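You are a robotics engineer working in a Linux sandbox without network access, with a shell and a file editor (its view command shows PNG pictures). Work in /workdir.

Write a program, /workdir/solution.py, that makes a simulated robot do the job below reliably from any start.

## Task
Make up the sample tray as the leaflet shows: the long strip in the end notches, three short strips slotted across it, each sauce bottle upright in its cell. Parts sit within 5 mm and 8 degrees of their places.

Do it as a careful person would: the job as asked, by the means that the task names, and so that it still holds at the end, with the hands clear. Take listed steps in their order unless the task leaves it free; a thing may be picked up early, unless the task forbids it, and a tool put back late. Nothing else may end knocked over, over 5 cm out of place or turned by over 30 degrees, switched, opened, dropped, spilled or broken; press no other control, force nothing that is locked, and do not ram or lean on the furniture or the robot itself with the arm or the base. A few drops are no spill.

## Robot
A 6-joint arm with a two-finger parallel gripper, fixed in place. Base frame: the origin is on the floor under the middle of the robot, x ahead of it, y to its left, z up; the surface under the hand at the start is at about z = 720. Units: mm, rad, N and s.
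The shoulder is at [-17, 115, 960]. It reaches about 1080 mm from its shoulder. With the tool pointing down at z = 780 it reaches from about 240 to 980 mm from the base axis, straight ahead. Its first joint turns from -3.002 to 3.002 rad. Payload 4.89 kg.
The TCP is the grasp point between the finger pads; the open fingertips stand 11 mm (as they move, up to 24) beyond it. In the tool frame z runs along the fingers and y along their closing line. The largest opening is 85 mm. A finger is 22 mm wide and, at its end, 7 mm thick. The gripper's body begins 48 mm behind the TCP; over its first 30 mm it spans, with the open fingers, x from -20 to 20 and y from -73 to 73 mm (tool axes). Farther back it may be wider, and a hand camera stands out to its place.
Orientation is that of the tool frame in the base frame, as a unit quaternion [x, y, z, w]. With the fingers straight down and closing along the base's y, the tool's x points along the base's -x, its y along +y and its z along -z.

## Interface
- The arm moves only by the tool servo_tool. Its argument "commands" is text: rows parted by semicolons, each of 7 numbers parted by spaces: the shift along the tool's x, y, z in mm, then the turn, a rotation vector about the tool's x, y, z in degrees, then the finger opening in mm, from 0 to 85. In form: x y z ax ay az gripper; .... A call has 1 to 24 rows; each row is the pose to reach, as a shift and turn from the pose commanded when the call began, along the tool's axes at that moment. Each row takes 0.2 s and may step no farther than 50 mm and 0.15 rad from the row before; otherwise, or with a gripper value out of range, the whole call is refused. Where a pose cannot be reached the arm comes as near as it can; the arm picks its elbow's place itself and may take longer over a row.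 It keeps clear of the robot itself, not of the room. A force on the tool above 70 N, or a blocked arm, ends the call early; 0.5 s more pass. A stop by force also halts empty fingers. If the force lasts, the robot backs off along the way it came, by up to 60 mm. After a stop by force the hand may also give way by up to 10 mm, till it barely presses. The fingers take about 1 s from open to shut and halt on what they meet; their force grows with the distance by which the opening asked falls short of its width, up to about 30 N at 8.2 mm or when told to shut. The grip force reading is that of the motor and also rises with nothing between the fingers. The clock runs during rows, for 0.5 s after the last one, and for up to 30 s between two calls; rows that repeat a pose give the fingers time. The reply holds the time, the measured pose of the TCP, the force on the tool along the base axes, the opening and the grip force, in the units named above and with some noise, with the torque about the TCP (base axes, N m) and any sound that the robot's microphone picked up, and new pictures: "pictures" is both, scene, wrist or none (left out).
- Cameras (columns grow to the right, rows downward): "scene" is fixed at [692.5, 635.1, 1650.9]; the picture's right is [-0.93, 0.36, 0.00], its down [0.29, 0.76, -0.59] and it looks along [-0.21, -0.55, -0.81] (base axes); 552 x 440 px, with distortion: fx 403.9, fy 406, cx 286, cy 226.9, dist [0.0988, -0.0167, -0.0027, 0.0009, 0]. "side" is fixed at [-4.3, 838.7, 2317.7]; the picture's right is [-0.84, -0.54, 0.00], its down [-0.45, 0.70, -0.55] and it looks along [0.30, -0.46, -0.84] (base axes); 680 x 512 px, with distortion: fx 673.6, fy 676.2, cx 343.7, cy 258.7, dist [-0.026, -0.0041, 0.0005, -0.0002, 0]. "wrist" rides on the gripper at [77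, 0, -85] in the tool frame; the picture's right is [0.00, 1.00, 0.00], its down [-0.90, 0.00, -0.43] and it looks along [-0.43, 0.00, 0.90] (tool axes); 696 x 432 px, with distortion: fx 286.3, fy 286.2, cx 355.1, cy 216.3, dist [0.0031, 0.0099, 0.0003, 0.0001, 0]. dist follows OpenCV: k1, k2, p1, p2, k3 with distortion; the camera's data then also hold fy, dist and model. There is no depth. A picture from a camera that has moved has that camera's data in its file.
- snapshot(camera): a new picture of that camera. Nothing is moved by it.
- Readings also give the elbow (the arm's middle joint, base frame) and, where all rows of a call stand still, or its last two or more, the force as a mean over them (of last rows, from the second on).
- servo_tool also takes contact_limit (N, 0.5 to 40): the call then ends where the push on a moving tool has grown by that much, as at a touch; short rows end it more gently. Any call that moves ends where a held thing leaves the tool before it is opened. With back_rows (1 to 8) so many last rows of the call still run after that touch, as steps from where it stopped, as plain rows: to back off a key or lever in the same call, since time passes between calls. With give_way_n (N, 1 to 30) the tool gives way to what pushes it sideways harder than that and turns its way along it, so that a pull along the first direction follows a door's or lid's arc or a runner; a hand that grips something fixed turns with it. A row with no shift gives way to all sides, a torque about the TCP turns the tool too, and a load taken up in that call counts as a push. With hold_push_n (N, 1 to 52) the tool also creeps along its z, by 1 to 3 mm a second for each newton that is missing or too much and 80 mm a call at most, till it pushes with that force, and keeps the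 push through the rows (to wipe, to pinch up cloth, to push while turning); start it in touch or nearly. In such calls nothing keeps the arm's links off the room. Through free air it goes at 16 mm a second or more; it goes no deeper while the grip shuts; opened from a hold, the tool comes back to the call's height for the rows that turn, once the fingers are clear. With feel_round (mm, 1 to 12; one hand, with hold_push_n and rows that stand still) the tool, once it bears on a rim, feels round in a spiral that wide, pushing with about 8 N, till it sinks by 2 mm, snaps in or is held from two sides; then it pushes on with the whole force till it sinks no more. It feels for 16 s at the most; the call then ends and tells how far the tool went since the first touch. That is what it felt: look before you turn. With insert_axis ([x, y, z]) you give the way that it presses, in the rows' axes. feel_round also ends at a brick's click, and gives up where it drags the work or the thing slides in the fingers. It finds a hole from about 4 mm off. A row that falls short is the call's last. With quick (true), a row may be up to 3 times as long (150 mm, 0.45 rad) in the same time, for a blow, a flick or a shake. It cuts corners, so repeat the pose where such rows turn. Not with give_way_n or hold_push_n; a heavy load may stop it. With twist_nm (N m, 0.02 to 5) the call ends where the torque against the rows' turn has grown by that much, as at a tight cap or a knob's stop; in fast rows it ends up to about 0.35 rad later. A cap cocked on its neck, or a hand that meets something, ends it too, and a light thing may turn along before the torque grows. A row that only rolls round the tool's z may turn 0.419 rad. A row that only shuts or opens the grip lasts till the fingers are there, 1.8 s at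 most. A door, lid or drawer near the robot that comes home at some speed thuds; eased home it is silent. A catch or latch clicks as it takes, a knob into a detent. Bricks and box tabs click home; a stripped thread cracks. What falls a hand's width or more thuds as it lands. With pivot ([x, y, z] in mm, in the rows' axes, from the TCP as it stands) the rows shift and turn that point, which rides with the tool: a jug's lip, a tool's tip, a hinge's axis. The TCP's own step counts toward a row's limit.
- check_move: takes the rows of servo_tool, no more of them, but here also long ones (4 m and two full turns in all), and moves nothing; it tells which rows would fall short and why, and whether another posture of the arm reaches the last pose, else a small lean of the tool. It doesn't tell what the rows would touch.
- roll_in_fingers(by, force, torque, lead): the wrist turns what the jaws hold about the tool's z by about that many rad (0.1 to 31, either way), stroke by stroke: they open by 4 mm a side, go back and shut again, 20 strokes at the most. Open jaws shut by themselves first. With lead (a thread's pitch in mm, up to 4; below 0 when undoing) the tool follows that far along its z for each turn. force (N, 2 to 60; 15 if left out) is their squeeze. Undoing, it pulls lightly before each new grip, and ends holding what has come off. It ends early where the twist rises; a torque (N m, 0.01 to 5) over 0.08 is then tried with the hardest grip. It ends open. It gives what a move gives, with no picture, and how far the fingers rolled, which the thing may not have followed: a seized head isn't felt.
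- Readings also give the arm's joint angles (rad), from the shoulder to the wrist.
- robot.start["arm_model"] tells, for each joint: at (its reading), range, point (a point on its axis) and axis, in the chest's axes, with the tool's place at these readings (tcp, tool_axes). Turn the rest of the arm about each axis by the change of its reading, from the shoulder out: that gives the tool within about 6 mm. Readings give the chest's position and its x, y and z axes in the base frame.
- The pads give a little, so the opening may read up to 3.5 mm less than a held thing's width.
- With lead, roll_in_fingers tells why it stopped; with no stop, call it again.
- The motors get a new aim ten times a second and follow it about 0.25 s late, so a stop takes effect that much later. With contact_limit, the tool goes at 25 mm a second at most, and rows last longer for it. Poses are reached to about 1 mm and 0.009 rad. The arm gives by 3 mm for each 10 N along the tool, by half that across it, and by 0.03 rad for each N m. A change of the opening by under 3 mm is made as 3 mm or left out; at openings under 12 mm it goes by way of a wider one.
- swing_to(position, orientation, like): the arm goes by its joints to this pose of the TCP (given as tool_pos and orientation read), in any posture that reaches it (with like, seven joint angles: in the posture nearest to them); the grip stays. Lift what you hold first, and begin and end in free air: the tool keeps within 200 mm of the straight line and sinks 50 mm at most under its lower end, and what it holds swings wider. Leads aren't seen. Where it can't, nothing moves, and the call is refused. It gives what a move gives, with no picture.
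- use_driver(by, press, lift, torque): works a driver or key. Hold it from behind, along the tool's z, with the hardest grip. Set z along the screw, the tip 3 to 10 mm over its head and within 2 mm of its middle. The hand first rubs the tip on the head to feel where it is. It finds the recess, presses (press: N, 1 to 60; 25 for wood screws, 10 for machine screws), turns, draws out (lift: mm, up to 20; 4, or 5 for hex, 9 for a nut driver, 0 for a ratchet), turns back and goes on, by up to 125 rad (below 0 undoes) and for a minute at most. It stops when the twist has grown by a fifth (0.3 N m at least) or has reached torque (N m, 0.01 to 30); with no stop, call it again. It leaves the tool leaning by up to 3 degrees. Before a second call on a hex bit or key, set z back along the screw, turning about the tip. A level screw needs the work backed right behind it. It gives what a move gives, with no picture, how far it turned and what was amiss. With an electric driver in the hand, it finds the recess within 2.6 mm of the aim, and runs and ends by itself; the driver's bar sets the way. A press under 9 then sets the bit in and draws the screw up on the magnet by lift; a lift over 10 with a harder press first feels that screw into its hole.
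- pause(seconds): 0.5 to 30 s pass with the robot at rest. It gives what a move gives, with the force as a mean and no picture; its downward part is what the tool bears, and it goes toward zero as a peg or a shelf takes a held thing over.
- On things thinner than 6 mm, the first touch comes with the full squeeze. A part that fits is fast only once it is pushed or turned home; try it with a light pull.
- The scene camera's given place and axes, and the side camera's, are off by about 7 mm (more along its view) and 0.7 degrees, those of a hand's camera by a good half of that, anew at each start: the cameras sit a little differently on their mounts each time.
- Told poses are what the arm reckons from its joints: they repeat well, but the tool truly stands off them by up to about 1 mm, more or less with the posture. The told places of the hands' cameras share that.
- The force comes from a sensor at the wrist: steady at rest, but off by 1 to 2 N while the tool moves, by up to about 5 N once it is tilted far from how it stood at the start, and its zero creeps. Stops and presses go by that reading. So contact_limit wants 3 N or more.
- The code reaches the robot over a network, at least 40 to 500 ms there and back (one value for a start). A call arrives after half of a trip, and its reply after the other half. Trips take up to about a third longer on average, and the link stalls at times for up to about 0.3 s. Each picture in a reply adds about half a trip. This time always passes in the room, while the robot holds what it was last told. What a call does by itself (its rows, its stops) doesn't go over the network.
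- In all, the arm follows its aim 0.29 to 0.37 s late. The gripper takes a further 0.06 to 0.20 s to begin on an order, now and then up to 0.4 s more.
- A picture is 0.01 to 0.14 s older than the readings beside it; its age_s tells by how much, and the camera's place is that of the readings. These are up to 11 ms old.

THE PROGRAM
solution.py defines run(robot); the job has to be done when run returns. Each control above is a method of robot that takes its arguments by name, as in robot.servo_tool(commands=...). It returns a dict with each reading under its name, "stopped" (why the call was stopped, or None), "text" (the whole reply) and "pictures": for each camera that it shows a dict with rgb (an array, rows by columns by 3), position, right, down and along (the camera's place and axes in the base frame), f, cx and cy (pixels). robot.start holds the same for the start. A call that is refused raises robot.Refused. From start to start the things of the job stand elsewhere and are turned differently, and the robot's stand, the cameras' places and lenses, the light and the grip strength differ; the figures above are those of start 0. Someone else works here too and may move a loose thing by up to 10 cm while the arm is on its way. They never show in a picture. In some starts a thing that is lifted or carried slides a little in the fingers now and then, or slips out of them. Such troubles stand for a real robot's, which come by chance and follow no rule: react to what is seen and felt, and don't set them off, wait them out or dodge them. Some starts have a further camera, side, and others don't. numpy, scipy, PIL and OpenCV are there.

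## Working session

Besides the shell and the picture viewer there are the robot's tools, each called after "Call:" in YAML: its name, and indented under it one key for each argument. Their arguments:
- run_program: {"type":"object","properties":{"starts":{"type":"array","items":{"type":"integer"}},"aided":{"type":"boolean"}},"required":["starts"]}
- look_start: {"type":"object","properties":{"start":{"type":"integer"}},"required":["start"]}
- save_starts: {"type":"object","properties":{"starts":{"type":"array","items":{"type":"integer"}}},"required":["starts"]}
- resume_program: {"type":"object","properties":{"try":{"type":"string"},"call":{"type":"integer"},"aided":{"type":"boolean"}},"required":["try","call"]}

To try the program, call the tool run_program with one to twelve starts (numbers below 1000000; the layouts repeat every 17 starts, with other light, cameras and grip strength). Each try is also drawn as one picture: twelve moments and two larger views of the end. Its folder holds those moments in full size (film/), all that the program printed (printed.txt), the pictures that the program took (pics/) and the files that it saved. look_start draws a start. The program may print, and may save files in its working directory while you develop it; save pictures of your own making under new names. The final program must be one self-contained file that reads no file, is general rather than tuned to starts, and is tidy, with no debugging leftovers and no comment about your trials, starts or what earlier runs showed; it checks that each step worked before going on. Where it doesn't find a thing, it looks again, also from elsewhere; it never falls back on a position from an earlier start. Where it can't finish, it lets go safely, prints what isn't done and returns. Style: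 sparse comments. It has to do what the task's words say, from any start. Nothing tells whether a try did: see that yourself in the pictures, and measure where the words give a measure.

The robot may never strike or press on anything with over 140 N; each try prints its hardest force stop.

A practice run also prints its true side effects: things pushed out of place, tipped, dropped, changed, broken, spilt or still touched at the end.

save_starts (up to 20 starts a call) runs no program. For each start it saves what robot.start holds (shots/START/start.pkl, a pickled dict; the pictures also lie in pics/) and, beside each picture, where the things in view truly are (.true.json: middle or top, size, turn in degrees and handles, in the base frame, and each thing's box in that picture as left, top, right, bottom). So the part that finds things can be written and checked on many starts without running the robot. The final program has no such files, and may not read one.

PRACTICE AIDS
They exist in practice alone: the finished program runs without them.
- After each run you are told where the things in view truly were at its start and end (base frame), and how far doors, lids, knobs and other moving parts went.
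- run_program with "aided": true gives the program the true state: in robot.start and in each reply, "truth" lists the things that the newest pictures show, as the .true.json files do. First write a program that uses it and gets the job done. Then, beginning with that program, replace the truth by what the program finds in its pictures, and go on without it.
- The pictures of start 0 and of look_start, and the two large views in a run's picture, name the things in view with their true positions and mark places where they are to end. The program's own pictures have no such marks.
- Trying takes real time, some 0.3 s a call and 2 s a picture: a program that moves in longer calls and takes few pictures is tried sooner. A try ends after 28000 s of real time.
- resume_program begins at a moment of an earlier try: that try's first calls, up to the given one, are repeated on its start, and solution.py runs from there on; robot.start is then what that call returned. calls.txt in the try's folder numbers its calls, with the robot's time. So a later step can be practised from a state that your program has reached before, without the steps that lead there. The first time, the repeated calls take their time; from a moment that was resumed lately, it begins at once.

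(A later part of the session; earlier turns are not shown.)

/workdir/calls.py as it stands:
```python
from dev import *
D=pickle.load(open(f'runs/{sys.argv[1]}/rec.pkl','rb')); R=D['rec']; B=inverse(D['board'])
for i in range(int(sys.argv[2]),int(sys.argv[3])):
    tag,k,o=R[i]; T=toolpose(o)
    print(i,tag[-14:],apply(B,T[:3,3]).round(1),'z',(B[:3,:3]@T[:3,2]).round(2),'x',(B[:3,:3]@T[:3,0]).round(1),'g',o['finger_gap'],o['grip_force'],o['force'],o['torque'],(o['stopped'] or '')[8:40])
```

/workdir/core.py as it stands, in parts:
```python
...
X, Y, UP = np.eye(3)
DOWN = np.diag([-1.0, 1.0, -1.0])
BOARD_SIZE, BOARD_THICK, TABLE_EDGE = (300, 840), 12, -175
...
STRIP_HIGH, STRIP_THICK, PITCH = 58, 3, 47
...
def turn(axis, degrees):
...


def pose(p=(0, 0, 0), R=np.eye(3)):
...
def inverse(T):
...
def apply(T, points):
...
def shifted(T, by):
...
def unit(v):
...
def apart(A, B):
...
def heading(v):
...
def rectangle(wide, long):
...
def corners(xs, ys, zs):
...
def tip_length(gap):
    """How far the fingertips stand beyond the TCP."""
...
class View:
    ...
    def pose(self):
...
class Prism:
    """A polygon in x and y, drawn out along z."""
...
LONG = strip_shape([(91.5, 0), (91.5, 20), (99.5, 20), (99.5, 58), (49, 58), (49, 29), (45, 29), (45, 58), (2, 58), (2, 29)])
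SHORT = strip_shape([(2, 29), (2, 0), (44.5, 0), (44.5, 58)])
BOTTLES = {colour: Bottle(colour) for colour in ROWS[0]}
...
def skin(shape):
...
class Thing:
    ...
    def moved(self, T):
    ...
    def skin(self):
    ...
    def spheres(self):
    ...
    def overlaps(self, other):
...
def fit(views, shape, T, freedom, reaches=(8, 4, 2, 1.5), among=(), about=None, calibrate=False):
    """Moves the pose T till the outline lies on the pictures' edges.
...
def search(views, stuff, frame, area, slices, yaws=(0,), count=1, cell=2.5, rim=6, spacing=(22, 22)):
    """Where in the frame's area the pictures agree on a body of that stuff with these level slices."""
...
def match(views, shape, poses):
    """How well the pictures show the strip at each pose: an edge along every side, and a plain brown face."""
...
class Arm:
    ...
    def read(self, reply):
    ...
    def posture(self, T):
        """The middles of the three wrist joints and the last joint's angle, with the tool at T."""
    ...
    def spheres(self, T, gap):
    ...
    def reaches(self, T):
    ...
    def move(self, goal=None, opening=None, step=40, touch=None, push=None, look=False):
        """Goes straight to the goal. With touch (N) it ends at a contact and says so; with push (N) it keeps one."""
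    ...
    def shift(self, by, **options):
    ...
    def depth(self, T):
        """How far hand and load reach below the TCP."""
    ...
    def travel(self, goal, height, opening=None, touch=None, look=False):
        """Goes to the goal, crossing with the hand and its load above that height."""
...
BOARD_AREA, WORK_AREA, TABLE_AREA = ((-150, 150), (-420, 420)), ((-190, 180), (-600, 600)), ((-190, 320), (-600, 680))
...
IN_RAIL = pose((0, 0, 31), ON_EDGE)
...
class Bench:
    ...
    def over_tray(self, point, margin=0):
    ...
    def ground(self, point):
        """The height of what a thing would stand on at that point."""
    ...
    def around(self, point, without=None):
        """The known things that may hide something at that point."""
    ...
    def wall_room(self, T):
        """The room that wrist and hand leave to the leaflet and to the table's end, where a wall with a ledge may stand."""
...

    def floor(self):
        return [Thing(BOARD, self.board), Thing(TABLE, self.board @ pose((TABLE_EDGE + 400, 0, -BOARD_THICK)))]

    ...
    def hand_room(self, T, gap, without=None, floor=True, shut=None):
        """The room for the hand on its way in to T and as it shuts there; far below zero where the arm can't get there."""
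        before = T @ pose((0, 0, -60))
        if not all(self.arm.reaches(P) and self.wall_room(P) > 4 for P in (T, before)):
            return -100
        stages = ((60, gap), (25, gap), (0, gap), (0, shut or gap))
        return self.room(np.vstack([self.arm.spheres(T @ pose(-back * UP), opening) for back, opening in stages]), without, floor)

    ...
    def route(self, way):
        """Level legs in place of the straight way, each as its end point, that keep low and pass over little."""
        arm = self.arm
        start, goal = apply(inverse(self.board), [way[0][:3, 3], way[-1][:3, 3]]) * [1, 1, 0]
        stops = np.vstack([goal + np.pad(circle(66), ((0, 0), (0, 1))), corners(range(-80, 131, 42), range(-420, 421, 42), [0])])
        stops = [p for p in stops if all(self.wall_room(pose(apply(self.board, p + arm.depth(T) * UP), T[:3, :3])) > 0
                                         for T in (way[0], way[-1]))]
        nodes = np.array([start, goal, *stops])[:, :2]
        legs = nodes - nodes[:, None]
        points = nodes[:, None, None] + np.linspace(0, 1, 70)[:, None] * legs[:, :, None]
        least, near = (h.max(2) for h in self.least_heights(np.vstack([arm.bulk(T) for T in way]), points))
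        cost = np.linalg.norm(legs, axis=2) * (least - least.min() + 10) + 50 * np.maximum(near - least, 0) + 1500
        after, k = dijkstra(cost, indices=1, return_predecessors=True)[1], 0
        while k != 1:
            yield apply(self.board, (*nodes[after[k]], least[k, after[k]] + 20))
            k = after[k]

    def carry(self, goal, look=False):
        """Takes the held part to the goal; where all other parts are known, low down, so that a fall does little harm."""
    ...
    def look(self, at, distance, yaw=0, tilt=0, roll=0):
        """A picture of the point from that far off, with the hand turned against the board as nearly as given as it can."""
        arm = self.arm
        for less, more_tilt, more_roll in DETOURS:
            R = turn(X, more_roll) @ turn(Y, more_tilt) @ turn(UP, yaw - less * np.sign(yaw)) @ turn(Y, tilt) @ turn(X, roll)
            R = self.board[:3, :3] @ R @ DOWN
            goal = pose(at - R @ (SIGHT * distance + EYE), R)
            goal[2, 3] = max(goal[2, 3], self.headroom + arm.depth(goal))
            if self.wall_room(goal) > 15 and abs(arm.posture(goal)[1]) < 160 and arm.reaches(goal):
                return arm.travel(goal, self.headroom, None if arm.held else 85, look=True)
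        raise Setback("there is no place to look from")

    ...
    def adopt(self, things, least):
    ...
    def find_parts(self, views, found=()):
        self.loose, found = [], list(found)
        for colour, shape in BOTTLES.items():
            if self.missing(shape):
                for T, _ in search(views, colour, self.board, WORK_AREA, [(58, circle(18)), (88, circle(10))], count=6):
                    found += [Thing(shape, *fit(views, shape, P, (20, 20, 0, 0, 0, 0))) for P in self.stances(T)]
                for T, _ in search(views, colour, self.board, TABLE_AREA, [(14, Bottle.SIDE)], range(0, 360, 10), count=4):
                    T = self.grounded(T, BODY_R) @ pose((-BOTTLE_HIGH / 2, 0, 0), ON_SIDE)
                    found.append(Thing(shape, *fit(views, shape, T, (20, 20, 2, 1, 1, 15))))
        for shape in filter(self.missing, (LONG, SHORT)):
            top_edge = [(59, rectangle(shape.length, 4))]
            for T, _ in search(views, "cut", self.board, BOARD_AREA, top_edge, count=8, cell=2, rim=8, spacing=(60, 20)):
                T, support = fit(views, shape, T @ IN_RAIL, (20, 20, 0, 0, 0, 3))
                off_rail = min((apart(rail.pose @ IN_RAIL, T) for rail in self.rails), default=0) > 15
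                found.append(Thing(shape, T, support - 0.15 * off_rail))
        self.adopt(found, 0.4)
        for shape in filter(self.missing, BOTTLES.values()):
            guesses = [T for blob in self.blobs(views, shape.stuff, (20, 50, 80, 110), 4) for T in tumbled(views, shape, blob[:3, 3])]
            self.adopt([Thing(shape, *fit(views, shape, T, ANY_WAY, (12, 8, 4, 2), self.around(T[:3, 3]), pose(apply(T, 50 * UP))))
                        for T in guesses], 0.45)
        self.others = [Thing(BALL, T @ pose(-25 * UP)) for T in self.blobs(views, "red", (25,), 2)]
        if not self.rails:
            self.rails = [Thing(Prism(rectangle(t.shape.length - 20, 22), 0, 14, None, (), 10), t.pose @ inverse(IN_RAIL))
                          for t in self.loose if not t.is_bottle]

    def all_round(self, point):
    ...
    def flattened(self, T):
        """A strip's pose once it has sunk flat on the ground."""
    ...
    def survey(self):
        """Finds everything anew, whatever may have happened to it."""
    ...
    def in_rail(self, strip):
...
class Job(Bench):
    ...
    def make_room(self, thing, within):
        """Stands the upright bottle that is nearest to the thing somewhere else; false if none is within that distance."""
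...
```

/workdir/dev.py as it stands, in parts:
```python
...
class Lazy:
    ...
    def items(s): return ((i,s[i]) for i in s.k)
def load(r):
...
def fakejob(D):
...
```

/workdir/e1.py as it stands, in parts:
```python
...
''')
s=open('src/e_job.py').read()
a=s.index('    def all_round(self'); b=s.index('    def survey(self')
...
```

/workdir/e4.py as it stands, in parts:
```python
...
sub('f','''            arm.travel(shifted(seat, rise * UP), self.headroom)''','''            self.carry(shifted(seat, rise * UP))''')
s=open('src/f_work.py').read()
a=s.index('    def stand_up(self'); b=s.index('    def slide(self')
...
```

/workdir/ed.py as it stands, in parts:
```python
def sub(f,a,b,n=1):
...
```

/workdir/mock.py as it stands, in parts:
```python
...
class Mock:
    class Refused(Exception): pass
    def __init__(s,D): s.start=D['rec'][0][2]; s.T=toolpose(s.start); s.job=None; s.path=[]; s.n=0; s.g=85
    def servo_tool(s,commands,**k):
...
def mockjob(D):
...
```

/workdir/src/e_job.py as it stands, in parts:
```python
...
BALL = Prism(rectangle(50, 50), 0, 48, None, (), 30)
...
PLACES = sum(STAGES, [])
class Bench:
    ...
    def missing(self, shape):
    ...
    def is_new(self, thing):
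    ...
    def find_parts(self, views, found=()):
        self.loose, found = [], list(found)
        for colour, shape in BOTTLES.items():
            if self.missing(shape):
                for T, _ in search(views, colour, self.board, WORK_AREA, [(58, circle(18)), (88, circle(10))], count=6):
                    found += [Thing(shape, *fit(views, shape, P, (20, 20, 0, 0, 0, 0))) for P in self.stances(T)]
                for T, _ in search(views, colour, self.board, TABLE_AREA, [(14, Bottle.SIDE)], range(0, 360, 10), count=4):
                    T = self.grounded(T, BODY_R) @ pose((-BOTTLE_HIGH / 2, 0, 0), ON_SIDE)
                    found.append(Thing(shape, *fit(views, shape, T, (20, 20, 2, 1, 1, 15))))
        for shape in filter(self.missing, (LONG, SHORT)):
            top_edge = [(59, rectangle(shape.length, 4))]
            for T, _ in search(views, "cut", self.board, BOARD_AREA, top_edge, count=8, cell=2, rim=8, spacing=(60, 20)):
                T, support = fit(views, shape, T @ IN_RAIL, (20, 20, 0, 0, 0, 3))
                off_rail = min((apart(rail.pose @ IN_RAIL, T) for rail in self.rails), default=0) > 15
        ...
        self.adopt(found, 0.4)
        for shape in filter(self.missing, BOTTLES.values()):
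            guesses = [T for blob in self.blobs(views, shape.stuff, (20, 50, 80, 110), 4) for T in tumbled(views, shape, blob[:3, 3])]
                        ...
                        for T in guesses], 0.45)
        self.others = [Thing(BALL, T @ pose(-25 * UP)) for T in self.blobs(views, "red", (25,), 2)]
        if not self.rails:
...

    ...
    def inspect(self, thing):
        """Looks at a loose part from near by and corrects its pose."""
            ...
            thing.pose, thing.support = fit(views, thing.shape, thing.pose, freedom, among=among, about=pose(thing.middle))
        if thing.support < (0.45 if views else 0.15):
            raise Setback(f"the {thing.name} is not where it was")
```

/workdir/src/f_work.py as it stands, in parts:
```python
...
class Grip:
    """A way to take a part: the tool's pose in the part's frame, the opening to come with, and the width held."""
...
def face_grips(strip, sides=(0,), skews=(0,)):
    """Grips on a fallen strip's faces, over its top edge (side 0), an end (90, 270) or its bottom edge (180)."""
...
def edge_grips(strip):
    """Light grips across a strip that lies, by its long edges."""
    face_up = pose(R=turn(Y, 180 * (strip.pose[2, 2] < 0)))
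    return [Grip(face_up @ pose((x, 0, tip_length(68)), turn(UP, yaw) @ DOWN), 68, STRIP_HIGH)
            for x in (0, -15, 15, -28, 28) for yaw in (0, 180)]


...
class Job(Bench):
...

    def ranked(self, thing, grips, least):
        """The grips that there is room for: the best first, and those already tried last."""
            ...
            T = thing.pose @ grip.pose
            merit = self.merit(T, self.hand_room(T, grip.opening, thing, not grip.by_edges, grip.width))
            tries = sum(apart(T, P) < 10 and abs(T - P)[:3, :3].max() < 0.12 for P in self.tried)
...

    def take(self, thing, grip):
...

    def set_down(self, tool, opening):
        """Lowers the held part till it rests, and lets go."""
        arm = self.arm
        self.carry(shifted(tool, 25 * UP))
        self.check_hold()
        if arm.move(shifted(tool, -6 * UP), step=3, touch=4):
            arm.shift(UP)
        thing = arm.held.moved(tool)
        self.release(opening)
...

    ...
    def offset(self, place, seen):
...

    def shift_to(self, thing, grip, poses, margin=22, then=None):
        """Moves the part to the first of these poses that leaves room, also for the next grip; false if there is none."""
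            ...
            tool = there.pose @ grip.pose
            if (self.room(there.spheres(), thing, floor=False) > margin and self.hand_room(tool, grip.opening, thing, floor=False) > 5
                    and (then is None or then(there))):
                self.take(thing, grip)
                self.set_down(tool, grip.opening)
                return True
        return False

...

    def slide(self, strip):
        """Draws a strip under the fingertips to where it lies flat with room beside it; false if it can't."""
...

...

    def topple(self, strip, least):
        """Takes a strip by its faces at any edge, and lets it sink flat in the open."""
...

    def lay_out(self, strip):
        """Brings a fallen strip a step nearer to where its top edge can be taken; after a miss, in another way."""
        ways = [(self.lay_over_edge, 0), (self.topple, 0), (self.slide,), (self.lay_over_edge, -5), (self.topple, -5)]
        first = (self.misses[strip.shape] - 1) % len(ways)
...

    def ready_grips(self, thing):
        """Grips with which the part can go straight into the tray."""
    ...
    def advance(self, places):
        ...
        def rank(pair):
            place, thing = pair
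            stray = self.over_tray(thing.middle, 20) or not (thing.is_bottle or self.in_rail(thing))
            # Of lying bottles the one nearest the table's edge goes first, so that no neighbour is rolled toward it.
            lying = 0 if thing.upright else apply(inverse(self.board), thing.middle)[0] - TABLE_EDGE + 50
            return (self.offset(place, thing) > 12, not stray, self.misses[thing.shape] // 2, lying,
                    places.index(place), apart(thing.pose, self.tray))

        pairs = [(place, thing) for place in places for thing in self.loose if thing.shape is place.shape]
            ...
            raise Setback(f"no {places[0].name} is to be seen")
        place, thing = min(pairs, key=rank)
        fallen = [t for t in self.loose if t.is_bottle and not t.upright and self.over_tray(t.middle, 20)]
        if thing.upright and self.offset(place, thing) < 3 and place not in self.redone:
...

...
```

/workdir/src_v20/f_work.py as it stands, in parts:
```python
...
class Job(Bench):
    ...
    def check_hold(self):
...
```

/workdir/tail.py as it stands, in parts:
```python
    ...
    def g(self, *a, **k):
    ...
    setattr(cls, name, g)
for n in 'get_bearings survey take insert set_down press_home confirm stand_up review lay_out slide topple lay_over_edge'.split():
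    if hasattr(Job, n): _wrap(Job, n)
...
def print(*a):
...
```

```bash
cd /workdir; grep -n 'part ' runs/027_start16/log.txt | grep -v bottle | head -14 | cut -c1-120; cat > t34.py <<'E'
from dev import *
for r in sys.argv[1:]:
    D=load(r); j=fakejob(D); V=[D['V'][i] for i in list(D['V'])[1:6]]
    out=[]
    for shape in (LONG,SHORT):
        for T,s in search(V,"cut",j.board,BOARD_AREA,[(59,rectangle(shape.length,4))],count=8,cell=2,rim=8,spacing=(60,20)):
            T2,sup=fit(V,shape,T@IN_RAIL,(20,20,0,0,0,3))
            if sup>0.3: out.append('%s%d,%d %.2f/%.2f'%('L' if shape is LONG else 'S',*apply(inverse(j.board),T2[:3,3])[:2],s,sup))
    print(r,' | '.join(out))
E
python t34.py 027_start16 027_start7 027_start10 027_start11 027_start32 026_start2 026_start3 026_start5 026_start8
```

```text
13: 12  part long strip [-10.  234.7  31. ] top [  0   0 100] s=0.50 err [ 1.  -0.3 -0. ] tilt 0
14: 12  part short strip [-40.2 384.1  31. ] top [  0   0 100] s=0.60 err [ 0.8 -0.9 -0. ] tilt 0
16: 12  part short strip [-39.9 334.3  31. ] top [  0   0 100] s=0.53 err [ 1.1 -0.7 -0. ] tilt 0
51: 45  part short strip [-40.  384.2  31. ] top [  0   0 100] s=0.59 err [ 1.  -0.7 -0. ] tilt 0
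98: 97  part short strip [-39.1 386.4  31. ] top [  0   0 100] s=0.56 err [ 1.8  1.5 -0. ] tilt 0
129:128  part short strip [-40.2 384.6  31. ] top [  0   0 100] s=0.56 err [ 0.8 -0.4 -0. ] tilt 0
160:165  part short strip [-39.9 384.3  31. ] top [  0   0 100] s=0.59 err [ 1.1 -0.7 -0. ] tilt 0
191:200  part short strip [-39.3 386.3  31. ] top [  0   0 100] s=0.57 err [ 1.6  1.3 -0. ] tilt 0
221:235  part short strip [-40.1 384.5  31. ] top [  0   0 100] s=0.60 err [ 0.9 -0.5 -0. ] tilt 0
252:270  part short strip [-40.  384.5  31. ] top [  0   0 100] s=0.57 err [ 1.  -0.5 -0. ] tilt 0
282:305  part short strip [-39.3 386.5  31. ] top [  0   0 100] s=0.56 err [ 1.7  1.5 -0. ] tilt 0
313:340  part short strip [-40.1 384.5  31. ] top [  0   0 100] s=0.56 err [ 0.9 -0.5 -0. ] tilt 0
344:375  part short strip [-39.8 384.5  31. ] top [  0   0 100] s=0.60 err [ 1.2 -0.5 -0. ] tilt 0
027_start16 L-9,234 0.64/0.50 | S32,234 0.70/0.33 | S-40,384 0.69/0.60 | S-39,334 0.61/0.53 | S-64,235 0.55/0.37 | S-39,284 0.45/0.40 | S83,234 0.34/0.32
027_start7 L-10,234 0.68/0.54 | S44,234 0.71/0.46 | S-39,384 0.67/0.53 | S-39,334 0.60/0.52 | S-39,284 0.49/0.50
027_start10 L-9,234 0.64/0.55 | S-39,384 0.82/0.65 | S45,234 0.66/0.46 | S-39,333 0.60/0.52 | S-64,235 0.59/0.44 | S-39,285 0.54/0.48
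027_start11 L-10,234 0.71/0.63 | L43,233 0.47/0.39 | L-64,234 0.46/0.30 | S-39,384 0.75/0.70 | S44,234 0.74/0.48 | S-39,334 0.71/0.71 | S-65,233 0.64/0.42 | S-39,283 0.62/0.63
027_start32 L-9,234 0.80/0.68 | L44,234 0.55/0.35 | L-64,234 0.52/0.33 | L-86,384 0.36/0.33 | S45,234 0.84/0.52 | S-39,384 0.81/0.76 | S-64,234 0.72/0.45 | S-39,283 0.66/0.60 | S-39,333 0.62/0.63
026_start2 L-9,236 0.71/0.59 | L44,235 0.47/0.35 | L-64,235 0.47/0.32 | S-40,384 0.76/0.69 | S44,235 0.72/0.48 | S-64,235 0.67/0.41 | S-39,334 0.66/0.62 | S-39,285 0.61/0.52
026_start3 L-10,234 0.73/0.68 | L44,235 0.50/0.36 | L-64,235 0.48/0.33 | S-39,385 0.76/0.63 | S44,234 0.75/0.54 | S-39,334 0.68/0.64 | S-65,236 0.65/0.48 | S-39,285 0.57/0.56
026_start5 L-9,234 0.65/0.61 | L-64,234 0.44/0.32 | L44,233 0.43/0.35 | S-39,383 0.78/0.63 | S44,233 0.67/0.49 | S-39,334 0.67/0.64 | S-39,284 0.59/0.59 | S-101,234 0.41/0.31
026_start8 L-9,234 0.66/0.56 | L44,234 0.45/0.31 | S-39,385 0.73/0.57 | S44,234 0.70/0.48 | S-39,334 0.61/0.50 | S-64,235 0.55/0.36 | S-39,285 0.48/0.43
```

```bash
cd /workdir; python calls.py 026_start5 104 109 | cut -c1-150;  python calls.py 026_start5 173 178 | cut -c1-150; python calls.py 027_start7 51 59 | cut -c1-150; python calls.py 027_start16 84 90 | cut -c1-150; python - <<'E'
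from dev import *
D=load('026_start5'); R=D['rec']
print([t for t in R[101][2]['truth'] if 'short' in t['name']][-1:], R[108][2]['text'][:300])
E
```

```text
104 over_edge/take [  4.2 338.6  81.5] z [-0.   -0.01 -1.  ] x [-1.  0.  0.] g 68.4 0.0 [0.1, 0.0, -0.2] [0.01, 0.01, 0.02] 
105 over_edge/take [  4.1 338.5  30.6] z [-0.01 -0.01 -1.  ] x [-1.  0.  0.] g 68.4 0.0 [-0.2, -0.6, 1.4] [0.08, -0.02, 0.03] in row 14: the force on 
106 over_edge/take [  4.1 338.6  31.9] z [-0.   -0.01 -1.  ] x [-1.  0.  0.] g 68.4 0.2 [0.3, -0.4, 0.6] [0.06, 0.05, 0.02] 
107 over_edge/take [  4.3 338.7  32.7] z [-0.   -0.01 -1.  ] x [-1.  0.  0.] g 58.1 5.0 [0.3, 1.1, 3.2] [-0.01, 0.07, -0.01] 
108 over_edge/take [  4.1 338.5  62.1] z [-0.   -0.01 -1.  ] x [-1.  0.  0.] g 56.2 0.0 [0.2, 0.5, 0.0] [-0.07, 0.05, -0.01] in row 4: the held thing 
173 over_edge/take [-48.5 338.3  81.5] z [-0. -0. -1.] x [-1. -0.  0.] g 68.4 0.1 [0.0, 0.2, 0.8] [-0.03, 0.02, 0.02] 
174 over_edge/take [-48.5 339.   30.1] z [-0.    0.01 -1.  ] x [-1. -0.  0.] g 68.4 0.0 [-0.2, -0.3, 1.7] [-0.01, 0.0, 0.01] in row 14: the force on t
175 over_edge/take [-48.8 337.8  31. ] z [-0.    0.01 -1.  ] x [-1. -0.  0.] g 68.4 0.0 [0.1, 0.2, 0.6] [-0.02, 0.02, 0.02] 
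176 over_edge/take [-48.6 337.9  32.3] z [-0.    0.01 -1.  ] x [-1. -0.  0.] g 58.1 4.9 [0.5, 0.1, 2.8] [-0.06, 0.01, 0.03] 
177 over_edge/take [-48.8 338.2  61.2] z [-0.    0.01 -1.  ] x [-1. -0.  0.] g 58.1 5.9 [-0.4, 0.0, 0.2] [0.0, -0.02, -0.01] 
51 over_edge/take [31.6 12.5 49.2] z [ 0.28  0.14 -0.95] x [-0.3 -0.9 -0.2] g 68.8 0.9 [-0.1, -0.9, 2.1] [0.02, -0.04, -0.02] in row 14: the force on 
52 over_edge/take [30.7 12.4 49.5] z [ 0.28  0.14 -0.95] x [-0.3 -0.9 -0.2] g 68.4 0.2 [0.2, 0.2, 0.2] [0.01, 0.02, 0.01] 
53 over_edge/take [30.7 12.5 50.1] z [ 0.28  0.14 -0.95] x [-0.3 -0.9 -0.2] g 58.0 3.6 [0.1, -0.2, 1.5] [0.08, -0.02, 0.01] 
54 over_edge/take [30.1 12.7 79.9] z [ 0.28  0.14 -0.95] x [-0.3 -0.9 -0.2] g 58.0 3.8 [0.4, -0.5, -0.3] [0.14, 0.04, 0.03] 
55 _edge/set_down [ 30.6  12.1 115.7] z [ 0.28  0.14 -0.95] x [-0.3 -0.9 -0.2] g 58.0 3.5 [0.4, 0.3, -0.7] [0.01, 0.03, -0.02] 
56 _edge/set_down [-37.6 167.4 115.7] z [ 0.19  0.1  -0.98] x [-0.8 -0.5 -0.2] g 58.0 3.4 [0.0, -0.7, 0.2] [0.16, 0.0, 0.03] 
57 _edge/set_down [-37.8 167.5 127.6] z [ 0.2   0.1  -0.98] x [-0.8 -0.5 -0.2] g 58.0 3.2 [-0.1, -0.1, -0.8] [0.06, -0.03, 0.0] 
58 _edge/set_down [-117.   361.5  128. ] z [ 0.09  0.05 -0.99] x [-0.9  0.3 -0.1] g 56.3 0.1 [0.0, -0.2, 0.2] [0.06, -0.01, 0.01] in row 8: the held t
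84 over_edge/take [ 68.5 147.6  19.1] z [ 0.   -0.01 -1.  ] x [-1. -0. -0.] g 68.4 0.2 [-0.2, 0.8, 1.8] [-0.12, -0.03, 0.0] in row 14: the force on th
85 over_edge/take [ 67.4 147.5  19.9] z [ 0. -0. -1.] x [-1. -0. -0.] g 68.4 0.0 [-0.3, 0.4, 0.2] [-0.05, -0.04, 0.0] 
86 over_edge/take [ 67.4 147.6  20.4] z [ 0.  0. -1.] x [-1. -0. -0.] g 58.0 5.1 [-0.6, 1.2, 1.8] [-0.03, -0.06, 0.0] 
87 over_edge/take [ 67.8 147.4  50.6] z [ 0. -0. -1.] x [-1. -0. -0.] g 58.0 4.8 [-0.4, 0.3, -0.1] [-0.03, -0.05, -0.01] 
88 _edge/set_down [ 67.4 147.4 168.1] z [ 0. -0. -1.] x [-1. -0. -0.] g 58.0 5.2 [-0.3, 0.3, -0.1] [-0.04, -0.04, -0.01] 
89 _edge/set_down [-25.1 282.6 168.1] z [ 0.   -0.01 -1.  ] x [-0.9  0.4 -0. ] g 56.4 0.1 [0.1, 0.3, 0.3] [-0.04, 0.01, 0.0] in row 7: the held thing 
[{'name': 'short divider strip', 'centre': [750.0, 521.0, 747.0], 'size': [89.0, 3.0, 58.0], 'yaw': 0.0, 'tilt': 90, 'foot_top_z': [746.0, 749.0]}] t: 229.6
tool_pos: [777.7, 521.0, 794.1]
orientation: [-0.001, 1.0, -0.003, -0.002]
force: [0.2, 0.5, 0.0]
torque: [-0.07, 0.05, -0.01]
finger_gap: 56.2
grip_force: 0.0
joint angles: [0.478, 1.192, 0.0, 0.585, 1.77, 1.576, 0.476]
elbow: [407.0, 188.1, 1117.0]
joints allow a turn about the tool's z o
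```

```bash
cd /workdir; cat > t35.py <<'E'
import glob,re
for f in sorted(glob.glob('runs/0*/log.txt')):
    L=open(f).read().split('\n'); ev=[]; edge=False; cur=None
    for l in L:
        if 'grip open 68' in l: edge=True
        elif re.match(r'\s*\d+\s+take ',l):
            cur='E' if edge else ('b' if 'bottle' in l else 's'); edge=False; ev.append(cur)
        elif ' stop ' in l and 'left the tool' in l and ev: ev[-1]+='!'
        elif 'FORCED' in l and ev: ev[-1]+='f'
        elif 'does not go in' in l and ev: ev[-1]+='~'
        elif ('missed' in l or 'met something' in l) and ev: ev[-1]+='x'
    s=' '.join(ev)
    if '!' in s or 'E' in s: print(f.split('/')[1][:3],f.split('/')[1][9:].rjust(3),s.replace(' ',''))
E
python t35.py
```

```text
013  18 sss!ssbbbbbbbbxb
013  31 sssss!
013  33 ss!ss
014  19 sfs!ssxsxsxsxsxsxsxsxsxsxsxsxsxsxsxsxsx
014  31 s~sfs!ssxsxsxsxsxsxsxsxsxsxsxsxsxsxsxsx
017  19 sfsfssss!sss
017   8 sfssfss!sssxsx
020  13 ss~sssbfbbxbxbxbxbxbxbxbxbxbxbxbxbxbxbxb!bbxbxbbbbbbfbbxb
020  15 ssssbbbbbbbfbfb!bb
022  12 ssssbb!bbbbbbbbb
022  14 ssssbbbbbb!bbbbbbb
023  13 s!ssssbbbfbbbbbfbb!bbbbfb
024   5 sss!ssbf
026   2 ssssbfbbfbbb!bfb!bbbbbbbbxbxbxbxbbb
026   3 s!sssbfbbbbfbfbbbbbbb!bbbbb
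026   5 ssss!E!E!Esbf
027  10 sfEsf
027  11 ssfsEsfEsss
027  16 ssfE!Ex
027  32 sfEsf
027   7 s!E!
```

```bash
cd /workdir; python - <<'E'
from ed import sub
import re
s=open('src/f_work.py').read()
a=s.index('    def slide(self, strip):'); b=s.index('    def topple(self')
s=s[:a]+'''    def pinches(self, strip, least, without=None):
        """The edge grips that there is room for; the fingertips may come down on the ground."""
        grips = [g for g in edge_grips(strip)
                 if min(t.distance(apply(strip.pose @ g.pose, corners((-8, 8), (-37, 37), [tip_length(g.opening)]))).min() for t in self.floor()) > -2]
        return self.ranked(strip, grips, least, without)

    def push(self, strip):
        """Pushes a strip along the ground by one of its edges, to where it can be pinched; false if it can't."""
        arm, outline = self.arm, strip.shape.points @ strip.pose[:3, :3].T
        room = min(self.room(strip.spheres(), strip), 0) - 2
        ways = [unit(sign * axis * [1, 1, 0]) for axis in strip.pose[:3, :2].T for sign in (1, -1) if abs(axis[2]) < 0.35]
        for distance, way in product((40, 70, 100, 140), ways):
            there = Thing(strip.shape, self.flattened(shifted(strip.pose, distance * way)))
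            steps = [pose(way * by) for by in np.linspace(0, distance, 5)]
            if (abs(apply(inverse(self.board), there.middle)[0]) > 120 or not self.pinches(there, 3, strip)
                    or any(self.room(strip.moved(step).spheres(), strip) < room for step in steps)):
                continue
            tips = strip.middle + ((outline @ way).min() - 17) * way + (outline[:, 2].min() - 1) * UP
            for opening, flip in product((26, 0), (0, 180)):
                tool = pose(tips + tip_length(opening) * UP, turn(UP, heading(way) + flip) @ DOWN)
                if all(self.hand_room(step @ tool, opening, strip, floor=False) > 1 for step in steps):
                    arm.travel(shifted(tool, 20 * UP), self.headroom, opening, touch=8)
                    arm.move(shifted(tool, -3 * UP), step=3, touch=4)
                    arm.shift((distance + 6) * way, step=5, touch=8)
                    arm.shift(20 * UP - 5 * way, step=8)
                    self.fell_at = there.middle
                    self.survey()
                    return True
        return False

    def lay_over_edge(self, strip, least):
        """Takes a strip by its long edges to the table beside the board, and slides its top edge out over the table's edge."""
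        flat = pose(STRIP_THICK / 2 * UP, turn(UP, 90) @ turn(Y, 180 * (strip.pose[2, 2] < 0)))
        beside = BOARD_SIZE[1] / 2 + strip.shape.length / 2 + 25
        poses = [self.board @ pose((TABLE_EDGE + 11, beside + y, -BOARD_THICK), turn(UP, yaw)) @ flat
                 for yaw, y in product((28, 20, 38), (0, 25))]
        slide = -(30 + strip.shape.length / 2) * self.board[:3, 0]
        return any(self.shift_to(strip, grip, poses, 8, lambda there: self.ranked(there, face_grips(there), 4), slide)
                   for grip in self.pinches(strip, least))

'''+s[b:]
open('src/f_work.py','w').write(s)
sub('f','(self.slide,)','(self.push,)')
sub('f','''    return [Grip(face_up @ pose((x, 0, tip_length(68)), turn(UP, yaw) @ DOWN), 68, STRIP_HIGH)
            for x in (0, -15, 15, -28, 28) for yaw in (0, 180)]''','''    return [Grip(face_up @ pose((side * x, 0, tip_length(68)), turn(UP, yaw) @ DOWN), 68, STRIP_HIGH)
            for x in np.arange(0, strip.shape.length / 2 - 5, 12.5) for side in (1, -1) for yaw in (0, 180)]''')
sub('f','''    def ranked(self, thing, grips, least):''','''    def ranked(self, thing, grips, least, without=None):''')
sub('f','''self.hand_room(T, grip.opening, thing, not grip.by_edges, grip.width))''','''self.hand_room(T, grip.opening, without or thing, not grip.by_edges, grip.width))''')
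sub('f','''    def set_down(self, tool, opening):
        """Lowers the held part till it rests, and lets go."""
        arm = self.arm
        self.carry(shifted(tool, 25 * UP))
        self.check_hold()
        if arm.move(shifted(tool, -6 * UP), step=3, touch=4):
            arm.shift(UP)
''','''    def set_down(self, tool, opening, slide=0):
        """Lowers the held part till it rests, slides it the last stretch, and lets go."""
        arm = self.arm
        self.carry(shifted(tool, 25 * UP - slide))
        self.check_hold()
        if arm.move(shifted(tool, -6 * UP - slide), step=3, touch=4):
            arm.shift(UP)
        if np.any(slide):
            arm.shift(slide, step=10)
''')
sub('f','''margin=22, then=None):''','''margin=22, then=None, slide=0):''')
sub('f','''            if (self.room(there.spheres(), thing, floor=False) > margin and self.hand_room(tool, grip.opening, thing, floor=False) > 5
                    and (then is None or then(there))):
                self.take(thing, grip)
                self.set_down(tool, grip.opening)''','''            if (self.room(there.spheres(), thing, floor=False) > margin
                    and all(self.hand_room(P, grip.opening, thing, floor=False) > 5 for P in (tool, shifted(tool, -slide)))
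                    and (then is None or then(there))):
                self.take(thing, grip)
                self.set_down(tool, grip.opening, slide)''')
sub('f','''            stray = self.over_tray(thing.middle, 20) or not (thing.is_bottle or self.in_rail(thing))
''','''''')
sub('f','''            return (self.offset(place, thing) > 12, not stray, self.misses[thing.shape] // 2, lying,
                    places.index(place), apart(thing.pose, self.tray))
''','''            return (self.offset(place, thing) > 12, not self.over_tray(thing.middle, 20), self.misses[thing.shape] // 2,
                    thing in blocked, lying, places.index(place), apart(thing.pose, self.tray))
''')
sub('f','''        place, thing = min(pairs, key=rank)
''','''        blocked = [t for t in {thing for _, thing in pairs} if t.upright and not self.ready_grips(t)]
        place, thing = min(pairs, key=rank)
''')
# routes
sub('e','''corners(range(-80, 131, 42), range(-420, 421, 42), [0])])
        stops = [p for p in stops if all(self.wall_room(pose(apply(self.board, p + arm.depth(T) * UP), T[:3, :3])) > 0
                                         for T in (way[0], way[-1]))]
''','''corners(range(-80, 131, 42), range(-420, 547, 42), [0])])
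        stops = [p for p in stops if all(self.admits(pose(apply(self.board, p + arm.depth(T) * UP), T[:3, :3]), 0)
                                         for T in (way[0], way[-1]))]
''')
sub('e','''        cost = np.linalg.norm(legs, axis=2) * (least - least.min() + 10) + 50 * np.maximum(near - least, 0) + 1500
''','''        brink = np.maximum(TABLE_EDGE + np.ptp(arm.held.spheres()[:, :3], axis=0).max() + 10 - points[..., 0], 0).mean(2)
        cost = np.linalg.norm(legs, axis=2) * (least - least.min() + 10 + brink) + 50 * np.maximum(near - least, 0) + 1500
''')
sub('e','''that keep low and pass over little."""''','''that keep low, pass over little and shun the table's edge."""''')
sub('e','''    def floor(self):''','''    def admits(self, T, room):
        return self.arm.reaches(T) and self.wall_room(T) > room

    def floor(self):''')
sub('e','''all(self.arm.reaches(P) and self.wall_room(P) > 4 for P in (T, before))''','''all(self.admits(P, 4) for P in (T, before))''')
sub('e','''            if self.wall_room(goal) > 15 and abs(arm.posture(goal)[1]) < 160 and arm.reaches(goal):''','''            if self.admits(goal, 15) and abs(arm.posture(goal)[1]) < 160:''')
# standing strips
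sub('e','''        for shape in filter(self.missing, (LONG, SHORT)):
            top_edge = [(59, rectangle(shape.length, 4))]
            for T, _ in search(views, "cut", self.board, BOARD_AREA, top_edge, count=8, cell=2, rim=8, spacing=(60, 20)):
                T, support = fit(views, shape, T @ IN_RAIL, (20, 20, 0, 0, 0, 3))
                off_rail = min((apart(rail.pose @ IN_RAIL, T) for rail in self.rails), default=0) > 15
                found.append(Thing(shape, T, support - 0.15 * off_rail))
        self.adopt(found, 0.4)
''','''        strips = [Thing(shape, T @ IN_RAIL) for shape in filter(self.missing, (LONG, SHORT)) for T, _ in
                  search(views, "cut", self.board, BOARD_AREA, [(59, rectangle(shape.length, 4))], count=8, cell=2, rim=8, spacing=(60, 20))]
        # The second round knows which things hide a part of a strip.
        for _ in range(2):
            for strip in filter(self.is_new, strips):
                T, support = fit(views, strip.shape, strip.pose, (20, 20, 0, 0, 0, 3), among=self.around(strip.middle))
                found.append(Thing(strip.shape, T, support - 0.15 * bool(self.rails and self.off_rails(strip))))
            self.adopt(found, 0.4)
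''')
sub('e','''        if not self.rails:
            self.rails = [Thing(Prism(rectangle(t.shape.length - 20, 22), 0, 14, None, (), 10), t.pose @ inverse(IN_RAIL))
                          for t in self.loose if not t.is_bottle]
''','''        self.rails += [Thing(Prism(rectangle(t.shape.length - 20, 22), 0, 14, None, (), 10), t.pose @ inverse(IN_RAIL))
                       for t in self.loose if not t.is_bottle and self.off_rails(t) and not self.over_tray(t.middle, 20)]

    def off_rails(self, strip):
        return all(rail.distance(strip.middle) > 22 for rail in self.rails)
''')
E
sed -i 's/lay_out slide topple/lay_out push topple/' tail.py
cat > t36.py <<'E'
from dev import *
import time
for r in sys.argv[1:]:
    D=load(r); j=fakejob(D); V=[D['V'][i] for i in list(D['V'])[1:6]]; t0=time.time()
    j.find_parts(V)
    print(r,len(j.loose),len(j.rails),' '.join('%d,%d:%.2f'%(*apply(inverse(j.board),t.middle)[:2],t.support) for t in j.loose if not t.is_bottle),'%.1fs'%(time.time()-t0))
    if len(sys.argv)<5:
        for shape in (LONG,SHORT):
            for T,s in search(V,"cut",j.board,BOARD_AREA,[(59,rectangle(shape.length,4))],count=8,cell=2,rim=8,spacing=(60,20)):
                t=Thing(shape,T@IN_RAIL); me=[x for x in j.loose if x.overlaps(t)]
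                T2,sup=fit(V,shape,t.pose,(20,20,0,0,0,3),among=j.around(t.middle,me[0] if me else None))
                print('   ',t.name,apply(inverse(j.board),T2[:3,3])[:2].round(),'%.2f'%sup,len(me))
E
python t36.py 027_start16; python t36.py 027_start7 027_start10 027_start11 027_start32 026_start8
```

```text
027_start16 12 4 -9,234:0.50 -40,384:0.60 -39,334:0.53 -39,284:0.44 3.2s
    long strip [-10. 235.] 0.50 1
    long strip [ 44. 235.] 0.26 1
    long strip [-65. 235.] 0.24 1
    long strip [-95. 384.] 0.19 1
    long strip [ -6. 386.] 0.15 1
    long strip [-95. 334.] 0.20 1
    long strip [-28. 334.] 0.12 1
    long strip [109. 235.] 0.17 1
    short strip [ 33. 234.] 0.33 1
    short strip [-40. 384.] 0.59 1
    short strip [-40. 334.] 0.53 1
    short strip [-65. 235.] 0.37 1
    short strip [-40. 284.] 0.44 1
    short strip [ 83. 235.] 0.28 0
    short strip [ -65. -409.] 0.18 0
    short strip [-124.  235.] 0.11 0
027_start7 12 4 -10,234:0.54 -39,384:0.53 -39,334:0.52 -39,284:0.50 3.5s
027_start10 12 4 -9,234:0.55 -39,384:0.65 -39,333:0.52 -39,285:0.48 3.2s
027_start11 12 4 -10,234:0.63 -39,334:0.71 -39,384:0.70 -39,283:0.63 3.3s
027_start32 12 4 -9,234:0.68 -39,384:0.76 -39,333:0.63 -39,283:0.60 3.5s
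026_start8 12 4 -9,234:0.56 -39,385:0.57 -39,334:0.50 -39,285:0.43 3.3s
```

```bash
cd /workdir; python - <<'E'
import glob,re,collections,numpy as np
S=collections.defaultdict(list)
for f in glob.glob('runs/0[12]*/log.txt'):
    for l in open(f):
        m=re.search(r'(inspected|part|measured) (\w+) (\w+) (\[.*?\]) top \[(.*?)\] s=([\d.-]+) err \[(.*?)\]',l)
        if m and int(m[5].split()[2])>97 and np.linalg.norm(np.array(m[7].split(),float))<4: S[m[1],m[2]+' '+m[3]].append((float(m[6]),f.split('/')[1]))
for k,v in sorted(S.items()):
    v.sort(); print(k,len(v),[x[0] for x in v[:6]],v[len(v)//10][0],v[len(v)//2][0],v[0][1])
E
```

```text
('inspected', 'green bottle') 68 [0.54, 0.54, 0.54, 0.55, 0.55, 0.55] 0.55 0.61 013_start21
('inspected', 'long strip') 60 [0.27, 0.29, 0.51, 0.54, 0.58, 0.59] 0.6 0.68 017_start3
('inspected', 'red bottle') 73 [0.63, 0.63, 0.65, 0.65, 0.67, 0.68] 0.69 0.73 024_start2
('inspected', 'short strip') 151 [0.45, 0.57, 0.58, 0.59, 0.61, 0.61] 0.63 0.74 027_start11
('inspected', 'white bottle') 57 [0.67, 0.67, 0.68, 0.69, 0.69, 0.7] 0.7 0.83 024_start8
('inspected', 'yellow bottle') 83 [0.64, 0.64, 0.65, 0.71, 0.71, 0.73] 0.75 0.8 022_start105
('measured', 'green bottle') 203 [0.62, 0.64, 0.66, 0.66, 0.67, 0.67] 0.73 0.83 022_start105
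('measured', 'long strip') 191 [0.49, 0.57, 0.57, 0.57, 0.57, 0.58] 0.61 0.72 023_start13
('measured', 'red bottle') 205 [0.68, 0.68, 0.69, 0.71, 0.72, 0.73] 0.77 0.84 013_start48
('measured', 'short strip') 511 [0.17, 0.17, 0.17, 0.18, 0.18, 0.18] 0.52 0.75 024_start3
('measured', 'white bottle') 229 [0.69, 0.7, 0.7, 0.7, 0.7, 0.7] 0.76 0.86 020_start14
('measured', 'yellow bottle') 208 [0.66, 0.7, 0.73, 0.74, 0.74, 0.77] 0.82 0.9 024_start8
('part', 'green bottle') 658 [0.47, 0.5, 0.52, 0.54, 0.55, 0.57] 0.65 0.75 027_start7
('part', 'long strip') 59 [0.5, 0.52, 0.53, 0.53, 0.53, 0.54] 0.54 0.63 027_start16
('part', 'red bottle') 497 [0.73, 0.73, 0.74, 0.75, 0.76, 0.76] 0.82 0.92 027_start10
('part', 'short strip') 665 [0.4, 0.41, 0.42, 0.42, 0.43, 0.43] 0.51 0.62 017_start8
('part', 'white bottle') 738 [0.41, 0.43, 0.47, 0.49, 0.49, 0.5] 0.61 0.73 027_start7
('part', 'yellow bottle') 728 [0.63, 0.63, 0.63, 0.64, 0.65, 0.68] 0.79 0.88 027_start16
```

```bash
cd /workdir; python - <<'E'
from ed import sub
s=open('src/e_job.py').read()
a=s.index('        strips = [Thing(shape, T @ IN_RAIL)'); b=s.index('        for shape in filter(self.missing, BOTTLES.values()):')
s=s[:a]+'''        for shape in filter(self.missing, (LONG, SHORT)):
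            top_edge = [(59, rectangle(shape.length, 4))]
            for T, _ in search(views, "cut", self.board, BOARD_AREA, top_edge, count=8, cell=2, rim=8, spacing=(60, 20)):
                strip = Thing(shape, *fit(views, shape, T @ IN_RAIL, (20, 20, 0, 0, 0, 3)))
                strip.support -= 0.1 * bool(self.rails and self.off_rails(strip))
                found.append(strip)
        self.adopt(found, 0.42)
'''+s[b:]
open('src/e_job.py','w').write(s)
sub('e','''        self.others = [Thing(BALL''','''        doubtful = [t for t in found if t.support > 0.27 and self.missing(t.shape) and self.is_new(t)]
        for thing in sorted(doubtful, key=lambda t: -t.support)[:4]:
            if self.missing(thing.shape):
                with suppress(Setback):
                    self.inspect(thing)
                    self.adopt([thing], 0.5)
        self.others = [Thing(BALL''')
sub('e','''(0.45 if views else 0.15)''','''(0.42 if views else 0.15)''')
E
cat > t37.py <<'E'
from mock import *
import itertools,collections
# flat strips anywhere: is there a plan?
rng=np.random.default_rng(1)
for r in sys.argv[2:]:
    D=load(r); j=mockjob(D); j.find_parts([D['V'][i] for i in list(D['V'])[1:6]]); LO=j.loose; RA=j.rails; C=collections.Counter(); fails=[]
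    n=0
    while n<int(sys.argv[1]):
        j=mockjob(D); j.verbose=False; j.rails=RA; j.others=[]
        long=rng.random()<0.4
        j.loose=[Thing(t.shape,t.pose.copy()) for t in LO if t.is_bottle or (long and t.shape is SHORT)]
        j.filled=[] if long else PLACES[:3]
        p=(rng.uniform(-90,120),rng.uniform(-60,520) if rng.random()<.6 else rng.uniform(110,160),0)
        t=Thing(LONG if long else SHORT,j.flattened(j.board@pose(p,turn(UP,rng.normal()*25+rng.choice([0,0,180,180,90,-90]))@turn(X,180*rng.integers(2)))))
        sk=np.pad(t.skin(),((0,0),(0,1)))
        if min(x.distance(t.spheres()[:,:3]).min() for x in RA)<0: t.pose=shifted(t.pose,14*UP)
        if j.room(t.spheres())<-0.2: continue
        n+=1
        j.loose.append(t); j.misses[t.shape]=1; j.info=''
        j.arm.robot.T=j.arm.aim=j.arm.tool=j.board@pose((0,0,250),DOWN)
        res='none'; t0=time.time()
        for name,f in (('edge',lambda:j.lay_over_edge(t,0)),('push',lambda:j.push(t)),('edge-5',lambda:j.lay_over_edge(t,-5)),('room',lambda:j.make_room(t,70))):
            if f(): res=name; break
        C[res]+=1
        if res=='edge':
            P=j.arm.robot.path
            if not all(p[3] for p in P): C['unreach']+=1
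        if res in('none','edge-5'): fails.append('%s%s%s y%d'%(res,'L' if long else 'S',apply(inverse(j.board),t.middle).round().astype(int),heading((inverse(j.board)@t.pose)[:3,0])))
    print(r,D['board'][:2,3].round(),dict(C),fails,flush=True)
E
time python t37.py 40 027_start7 027_start10 027_start11 027_start32
```

```text
Traceback (most recent call last):
  File "/workdir/t37.py", line 23, in <module>
    if f(): res=name; break
       ~^^
  File "/workdir/t37.py", line 22, in <lambda>
    for name,f in (('edge',lambda:j.lay_over_edge(t,0)),('push',lambda:j.push(t)),('edge-5',lambda:j.lay_over_edge(t,-5)),('room',lambda:j.make_room(t,70))):
                                                                       ~~~~~~^^^
  File "core.py", line 1385, in push
    arm.travel(shifted(tool, 20 * UP), self.headroom, opening, touch=8)
    ~~~~~~~~~~^^^^^^^^^^^^^^^^^^^^^^^^^^^^^^^^^^^^^^^^^^^^^^^^^^^^^^^^^
  File "core.py", line 708, in travel
    self.move(over, opening, step)
    ~~~~~~~~~^^^^^^^^^^^^^^^^^^^^^
  File "core.py", line 662, in move
    self.send(batch, **options)
    ~~~~~~~~~^^^^^^^^^^^^^^^^^^
  File "core.py", line 650, in send
    self.read(self.robot.servo_tool(commands="; ".join(" ".join(f"{v:.3f}" for v in row) for row in rows), **options))
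              ~~~~~~~~~~~~~~~~~~~~~^^^^^^^^^^^^^^^^^^^^^^^^^^^^^^^^^^^^^^^^^^^^^^^^^^^^^^^^^^^^^^^^^^^^^^^^^^^^^^^^^^
  File "/workdir/mock.py", line 16, in servo_tool
    if g==0 or g==56: g=s.width
                        ^^^^^^^
AttributeError: 'Mock' object has no attribute 'width'

real	0m6.145s
user	0m6.180s
sys	0m0.152s
```

```bash
cd /workdir; sed -i 's/s.n=0; s.g=85/s.n=0; s.g=85; s.width=0/' mock.py; nproc; for r in 027_start7 027_start10 027_start11 027_start32; do python t37.py 50 $r & done; wait
```

```text
2
027_start7 [775. 182.] {'none': 10, 'push': 19, 'edge': 20, 'edge-5': 1} ['noneS[110 490 -11] y-67', 'noneS[ 75 386   1] y-79', 'noneS[-25 486 -11] y16', 'edge-5S[-24 419  15] y15', 'noneS[ -2 478 -11] y-151', 'noneS[ -1 501 -11] y-68', 'noneS[ -5 412  15] y-160', 'noneS[ 92 335   1] y-153', 'noneS[ 30 355  15] y151', 'noneS[ 93 399   1] y-83', 'noneS[ 61 397   1] y-89']
027_start10 [724. 132.] {'none': 1, 'edge': 46, 'push': 3} ['noneS[110 490 -10] y-67']
027_start11 [624. 182.] {'none': 1, 'edge': 48, 'push': 1} ['noneS[110 490 -11] y-67']
027_start32 [ 605. -349.] {'none': 1, 'edge': 47, 'edge-5': 2} ['noneS[110 490 -11] y-67', 'edge-5S[-24 261  15] y82', 'edge-5S[-72 357  15] y-97']
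```

```bash
cd /workdir; cat > t38.py <<'E'
from mock import *
def dbg(r,p,yaw,shape=SHORT):
    D=load(r); j=mockjob(D); j.rails=[]
    t=Thing(shape,j.board@pose(p,turn(UP,yaw))); j.loose=[t]
    print(r,p)
    for g in edge_grips(t)[:2]:
        T=t.pose@g.pose; print('  pick',j.arm.reaches(T),'wall %.0f roll %.0f room %.0f'%(j.wall_room(T),j.arm.posture(T)[1],j.hand_room(T,68,t,False,58)))
    for L,b in((SHORT,490),(LONG,545)):
      for x in (-164,-164+30+L.length/2):
        print('  dest',x,b,[(j.arm.reaches(T),round(j.arm.posture(T)[1])) for a in (0,180) for T in [j.board@pose((x,b,6),turn(UP,118+a)@DOWN)]])
dbg('027_start11',(110,490,-10.5),-67)
dbg('027_start7',(-5,412,15),-160)
dbg('027_start7',(92,335,1.5),-153)
E
python t38.py
```

```text
027_start11 (110, 490, -10.5)
  pick False wall 22 roll -104 room -100
  pick False wall 22 roll 76 room -100
  dest -164 490 [(np.True_, 69), (np.True_, -111)]
  dest -89.5 490 [(np.True_, 73), (np.True_, -107)]
  dest -164 545 [(np.True_, 66), (np.True_, -114)]
  dest -34.5 545 [(np.True_, 73), (np.True_, -107)]
027_start7 (-5, 412, 15)
  pick False wall 147 roll 168 room -100
  pick False wall 166 roll -12 room -100
  dest -164 490 [(np.True_, 76), (np.True_, -104)]
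  dest -89.5 490 [(np.True_, 79), (np.True_, -101)]
  dest -164 545 [(np.True_, 74), (np.True_, -106)]
  dest -34.5 545 [(False, 79), (False, -101)]
027_start7 (92, 335, 1.5)
  pick False wall 47 roll -178 room -100
  pick False wall 59 roll 2 room -100
  dest -164 490 [(np.True_, 76), (np.True_, -104)]
  dest -89.5 490 [(np.True_, 79), (np.True_, -101)]
  dest -164 545 [(np.True_, 74), (np.True_, -106)]
  dest -34.5 545 [(False, 79), (False, -101)]
```

```bash
cd /workdir; python - <<'E'
from mock import *
D=load('027_start7'); j=mockjob(D); a=j.arm
m=D['rec'][0][2]['arm_model']; print(np.array(m['range']).round(2).tolist(), a.upper,a.fore,a.wrist_length,a.hand_length,a.offset,a.shoulder)
for z in (740,780,850):
  for x in range(860,1020,20):
    T=pose((x,0,z),DOWN); J,roll=a.posture(T); print(z,x,a.reaches(T),round(np.linalg.norm(J[2]-a.shoulder)),end=' | ')
  print()
E
cat > p8.py <<'E'
import numpy as np
from scipy.spatial.transform import Rotation as R
def run(robot):
    s=robot.start; p=np.array(s['tool_pos']); M=R.from_quat(s['orientation']).as_matrix()
    for q in [(770,594,750),(740,727,738),(735,672,738),(867,517,750),(900,0,780),(940,0,780),(975,0,780),(940,0,740)]:
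        d=M.T@(np.array(q)-p)
        print(q,robot.check_move(commands='%.1f %.1f %.1f 0 0 0 85'%tuple(d))['text'][:260].replace('\n',' '))
E
cp solution.py /tmp/keep.py; cp p8.py solution.py
```

```text
[[-2.97, 2.97], [-1.66, 1.95], [0.0, 0.0], [0.03, 2.86], [-1.15, 4.76], [-2.97, 2.97], [-3.05, 3.05]] 425.0272301417368 391.93707240415415 100.03553999999993 242.04117 133.98845 [ 60.1   0.1 960.1]
740 860 True 689 | 740 880 True 709 | 740 900 True 729 | 740 920 True 750 | 740 940 True 770 | 740 960 True 790 | 740 980 True 810 | 740 1000 False 831 | 
780 860 True 691 | 780 880 True 712 | 780 900 True 732 | 780 920 True 752 | 780 940 True 772 | 780 960 True 792 | 780 980 False 812 | 780 1000 False 833 | 
850 860 True 701 | 850 880 True 721 | 850 900 True 741 | 850 920 True 761 | 850 940 True 781 | 850 960 True 801 | 850 980 False 821 | 850 1000 False 841 | 
```

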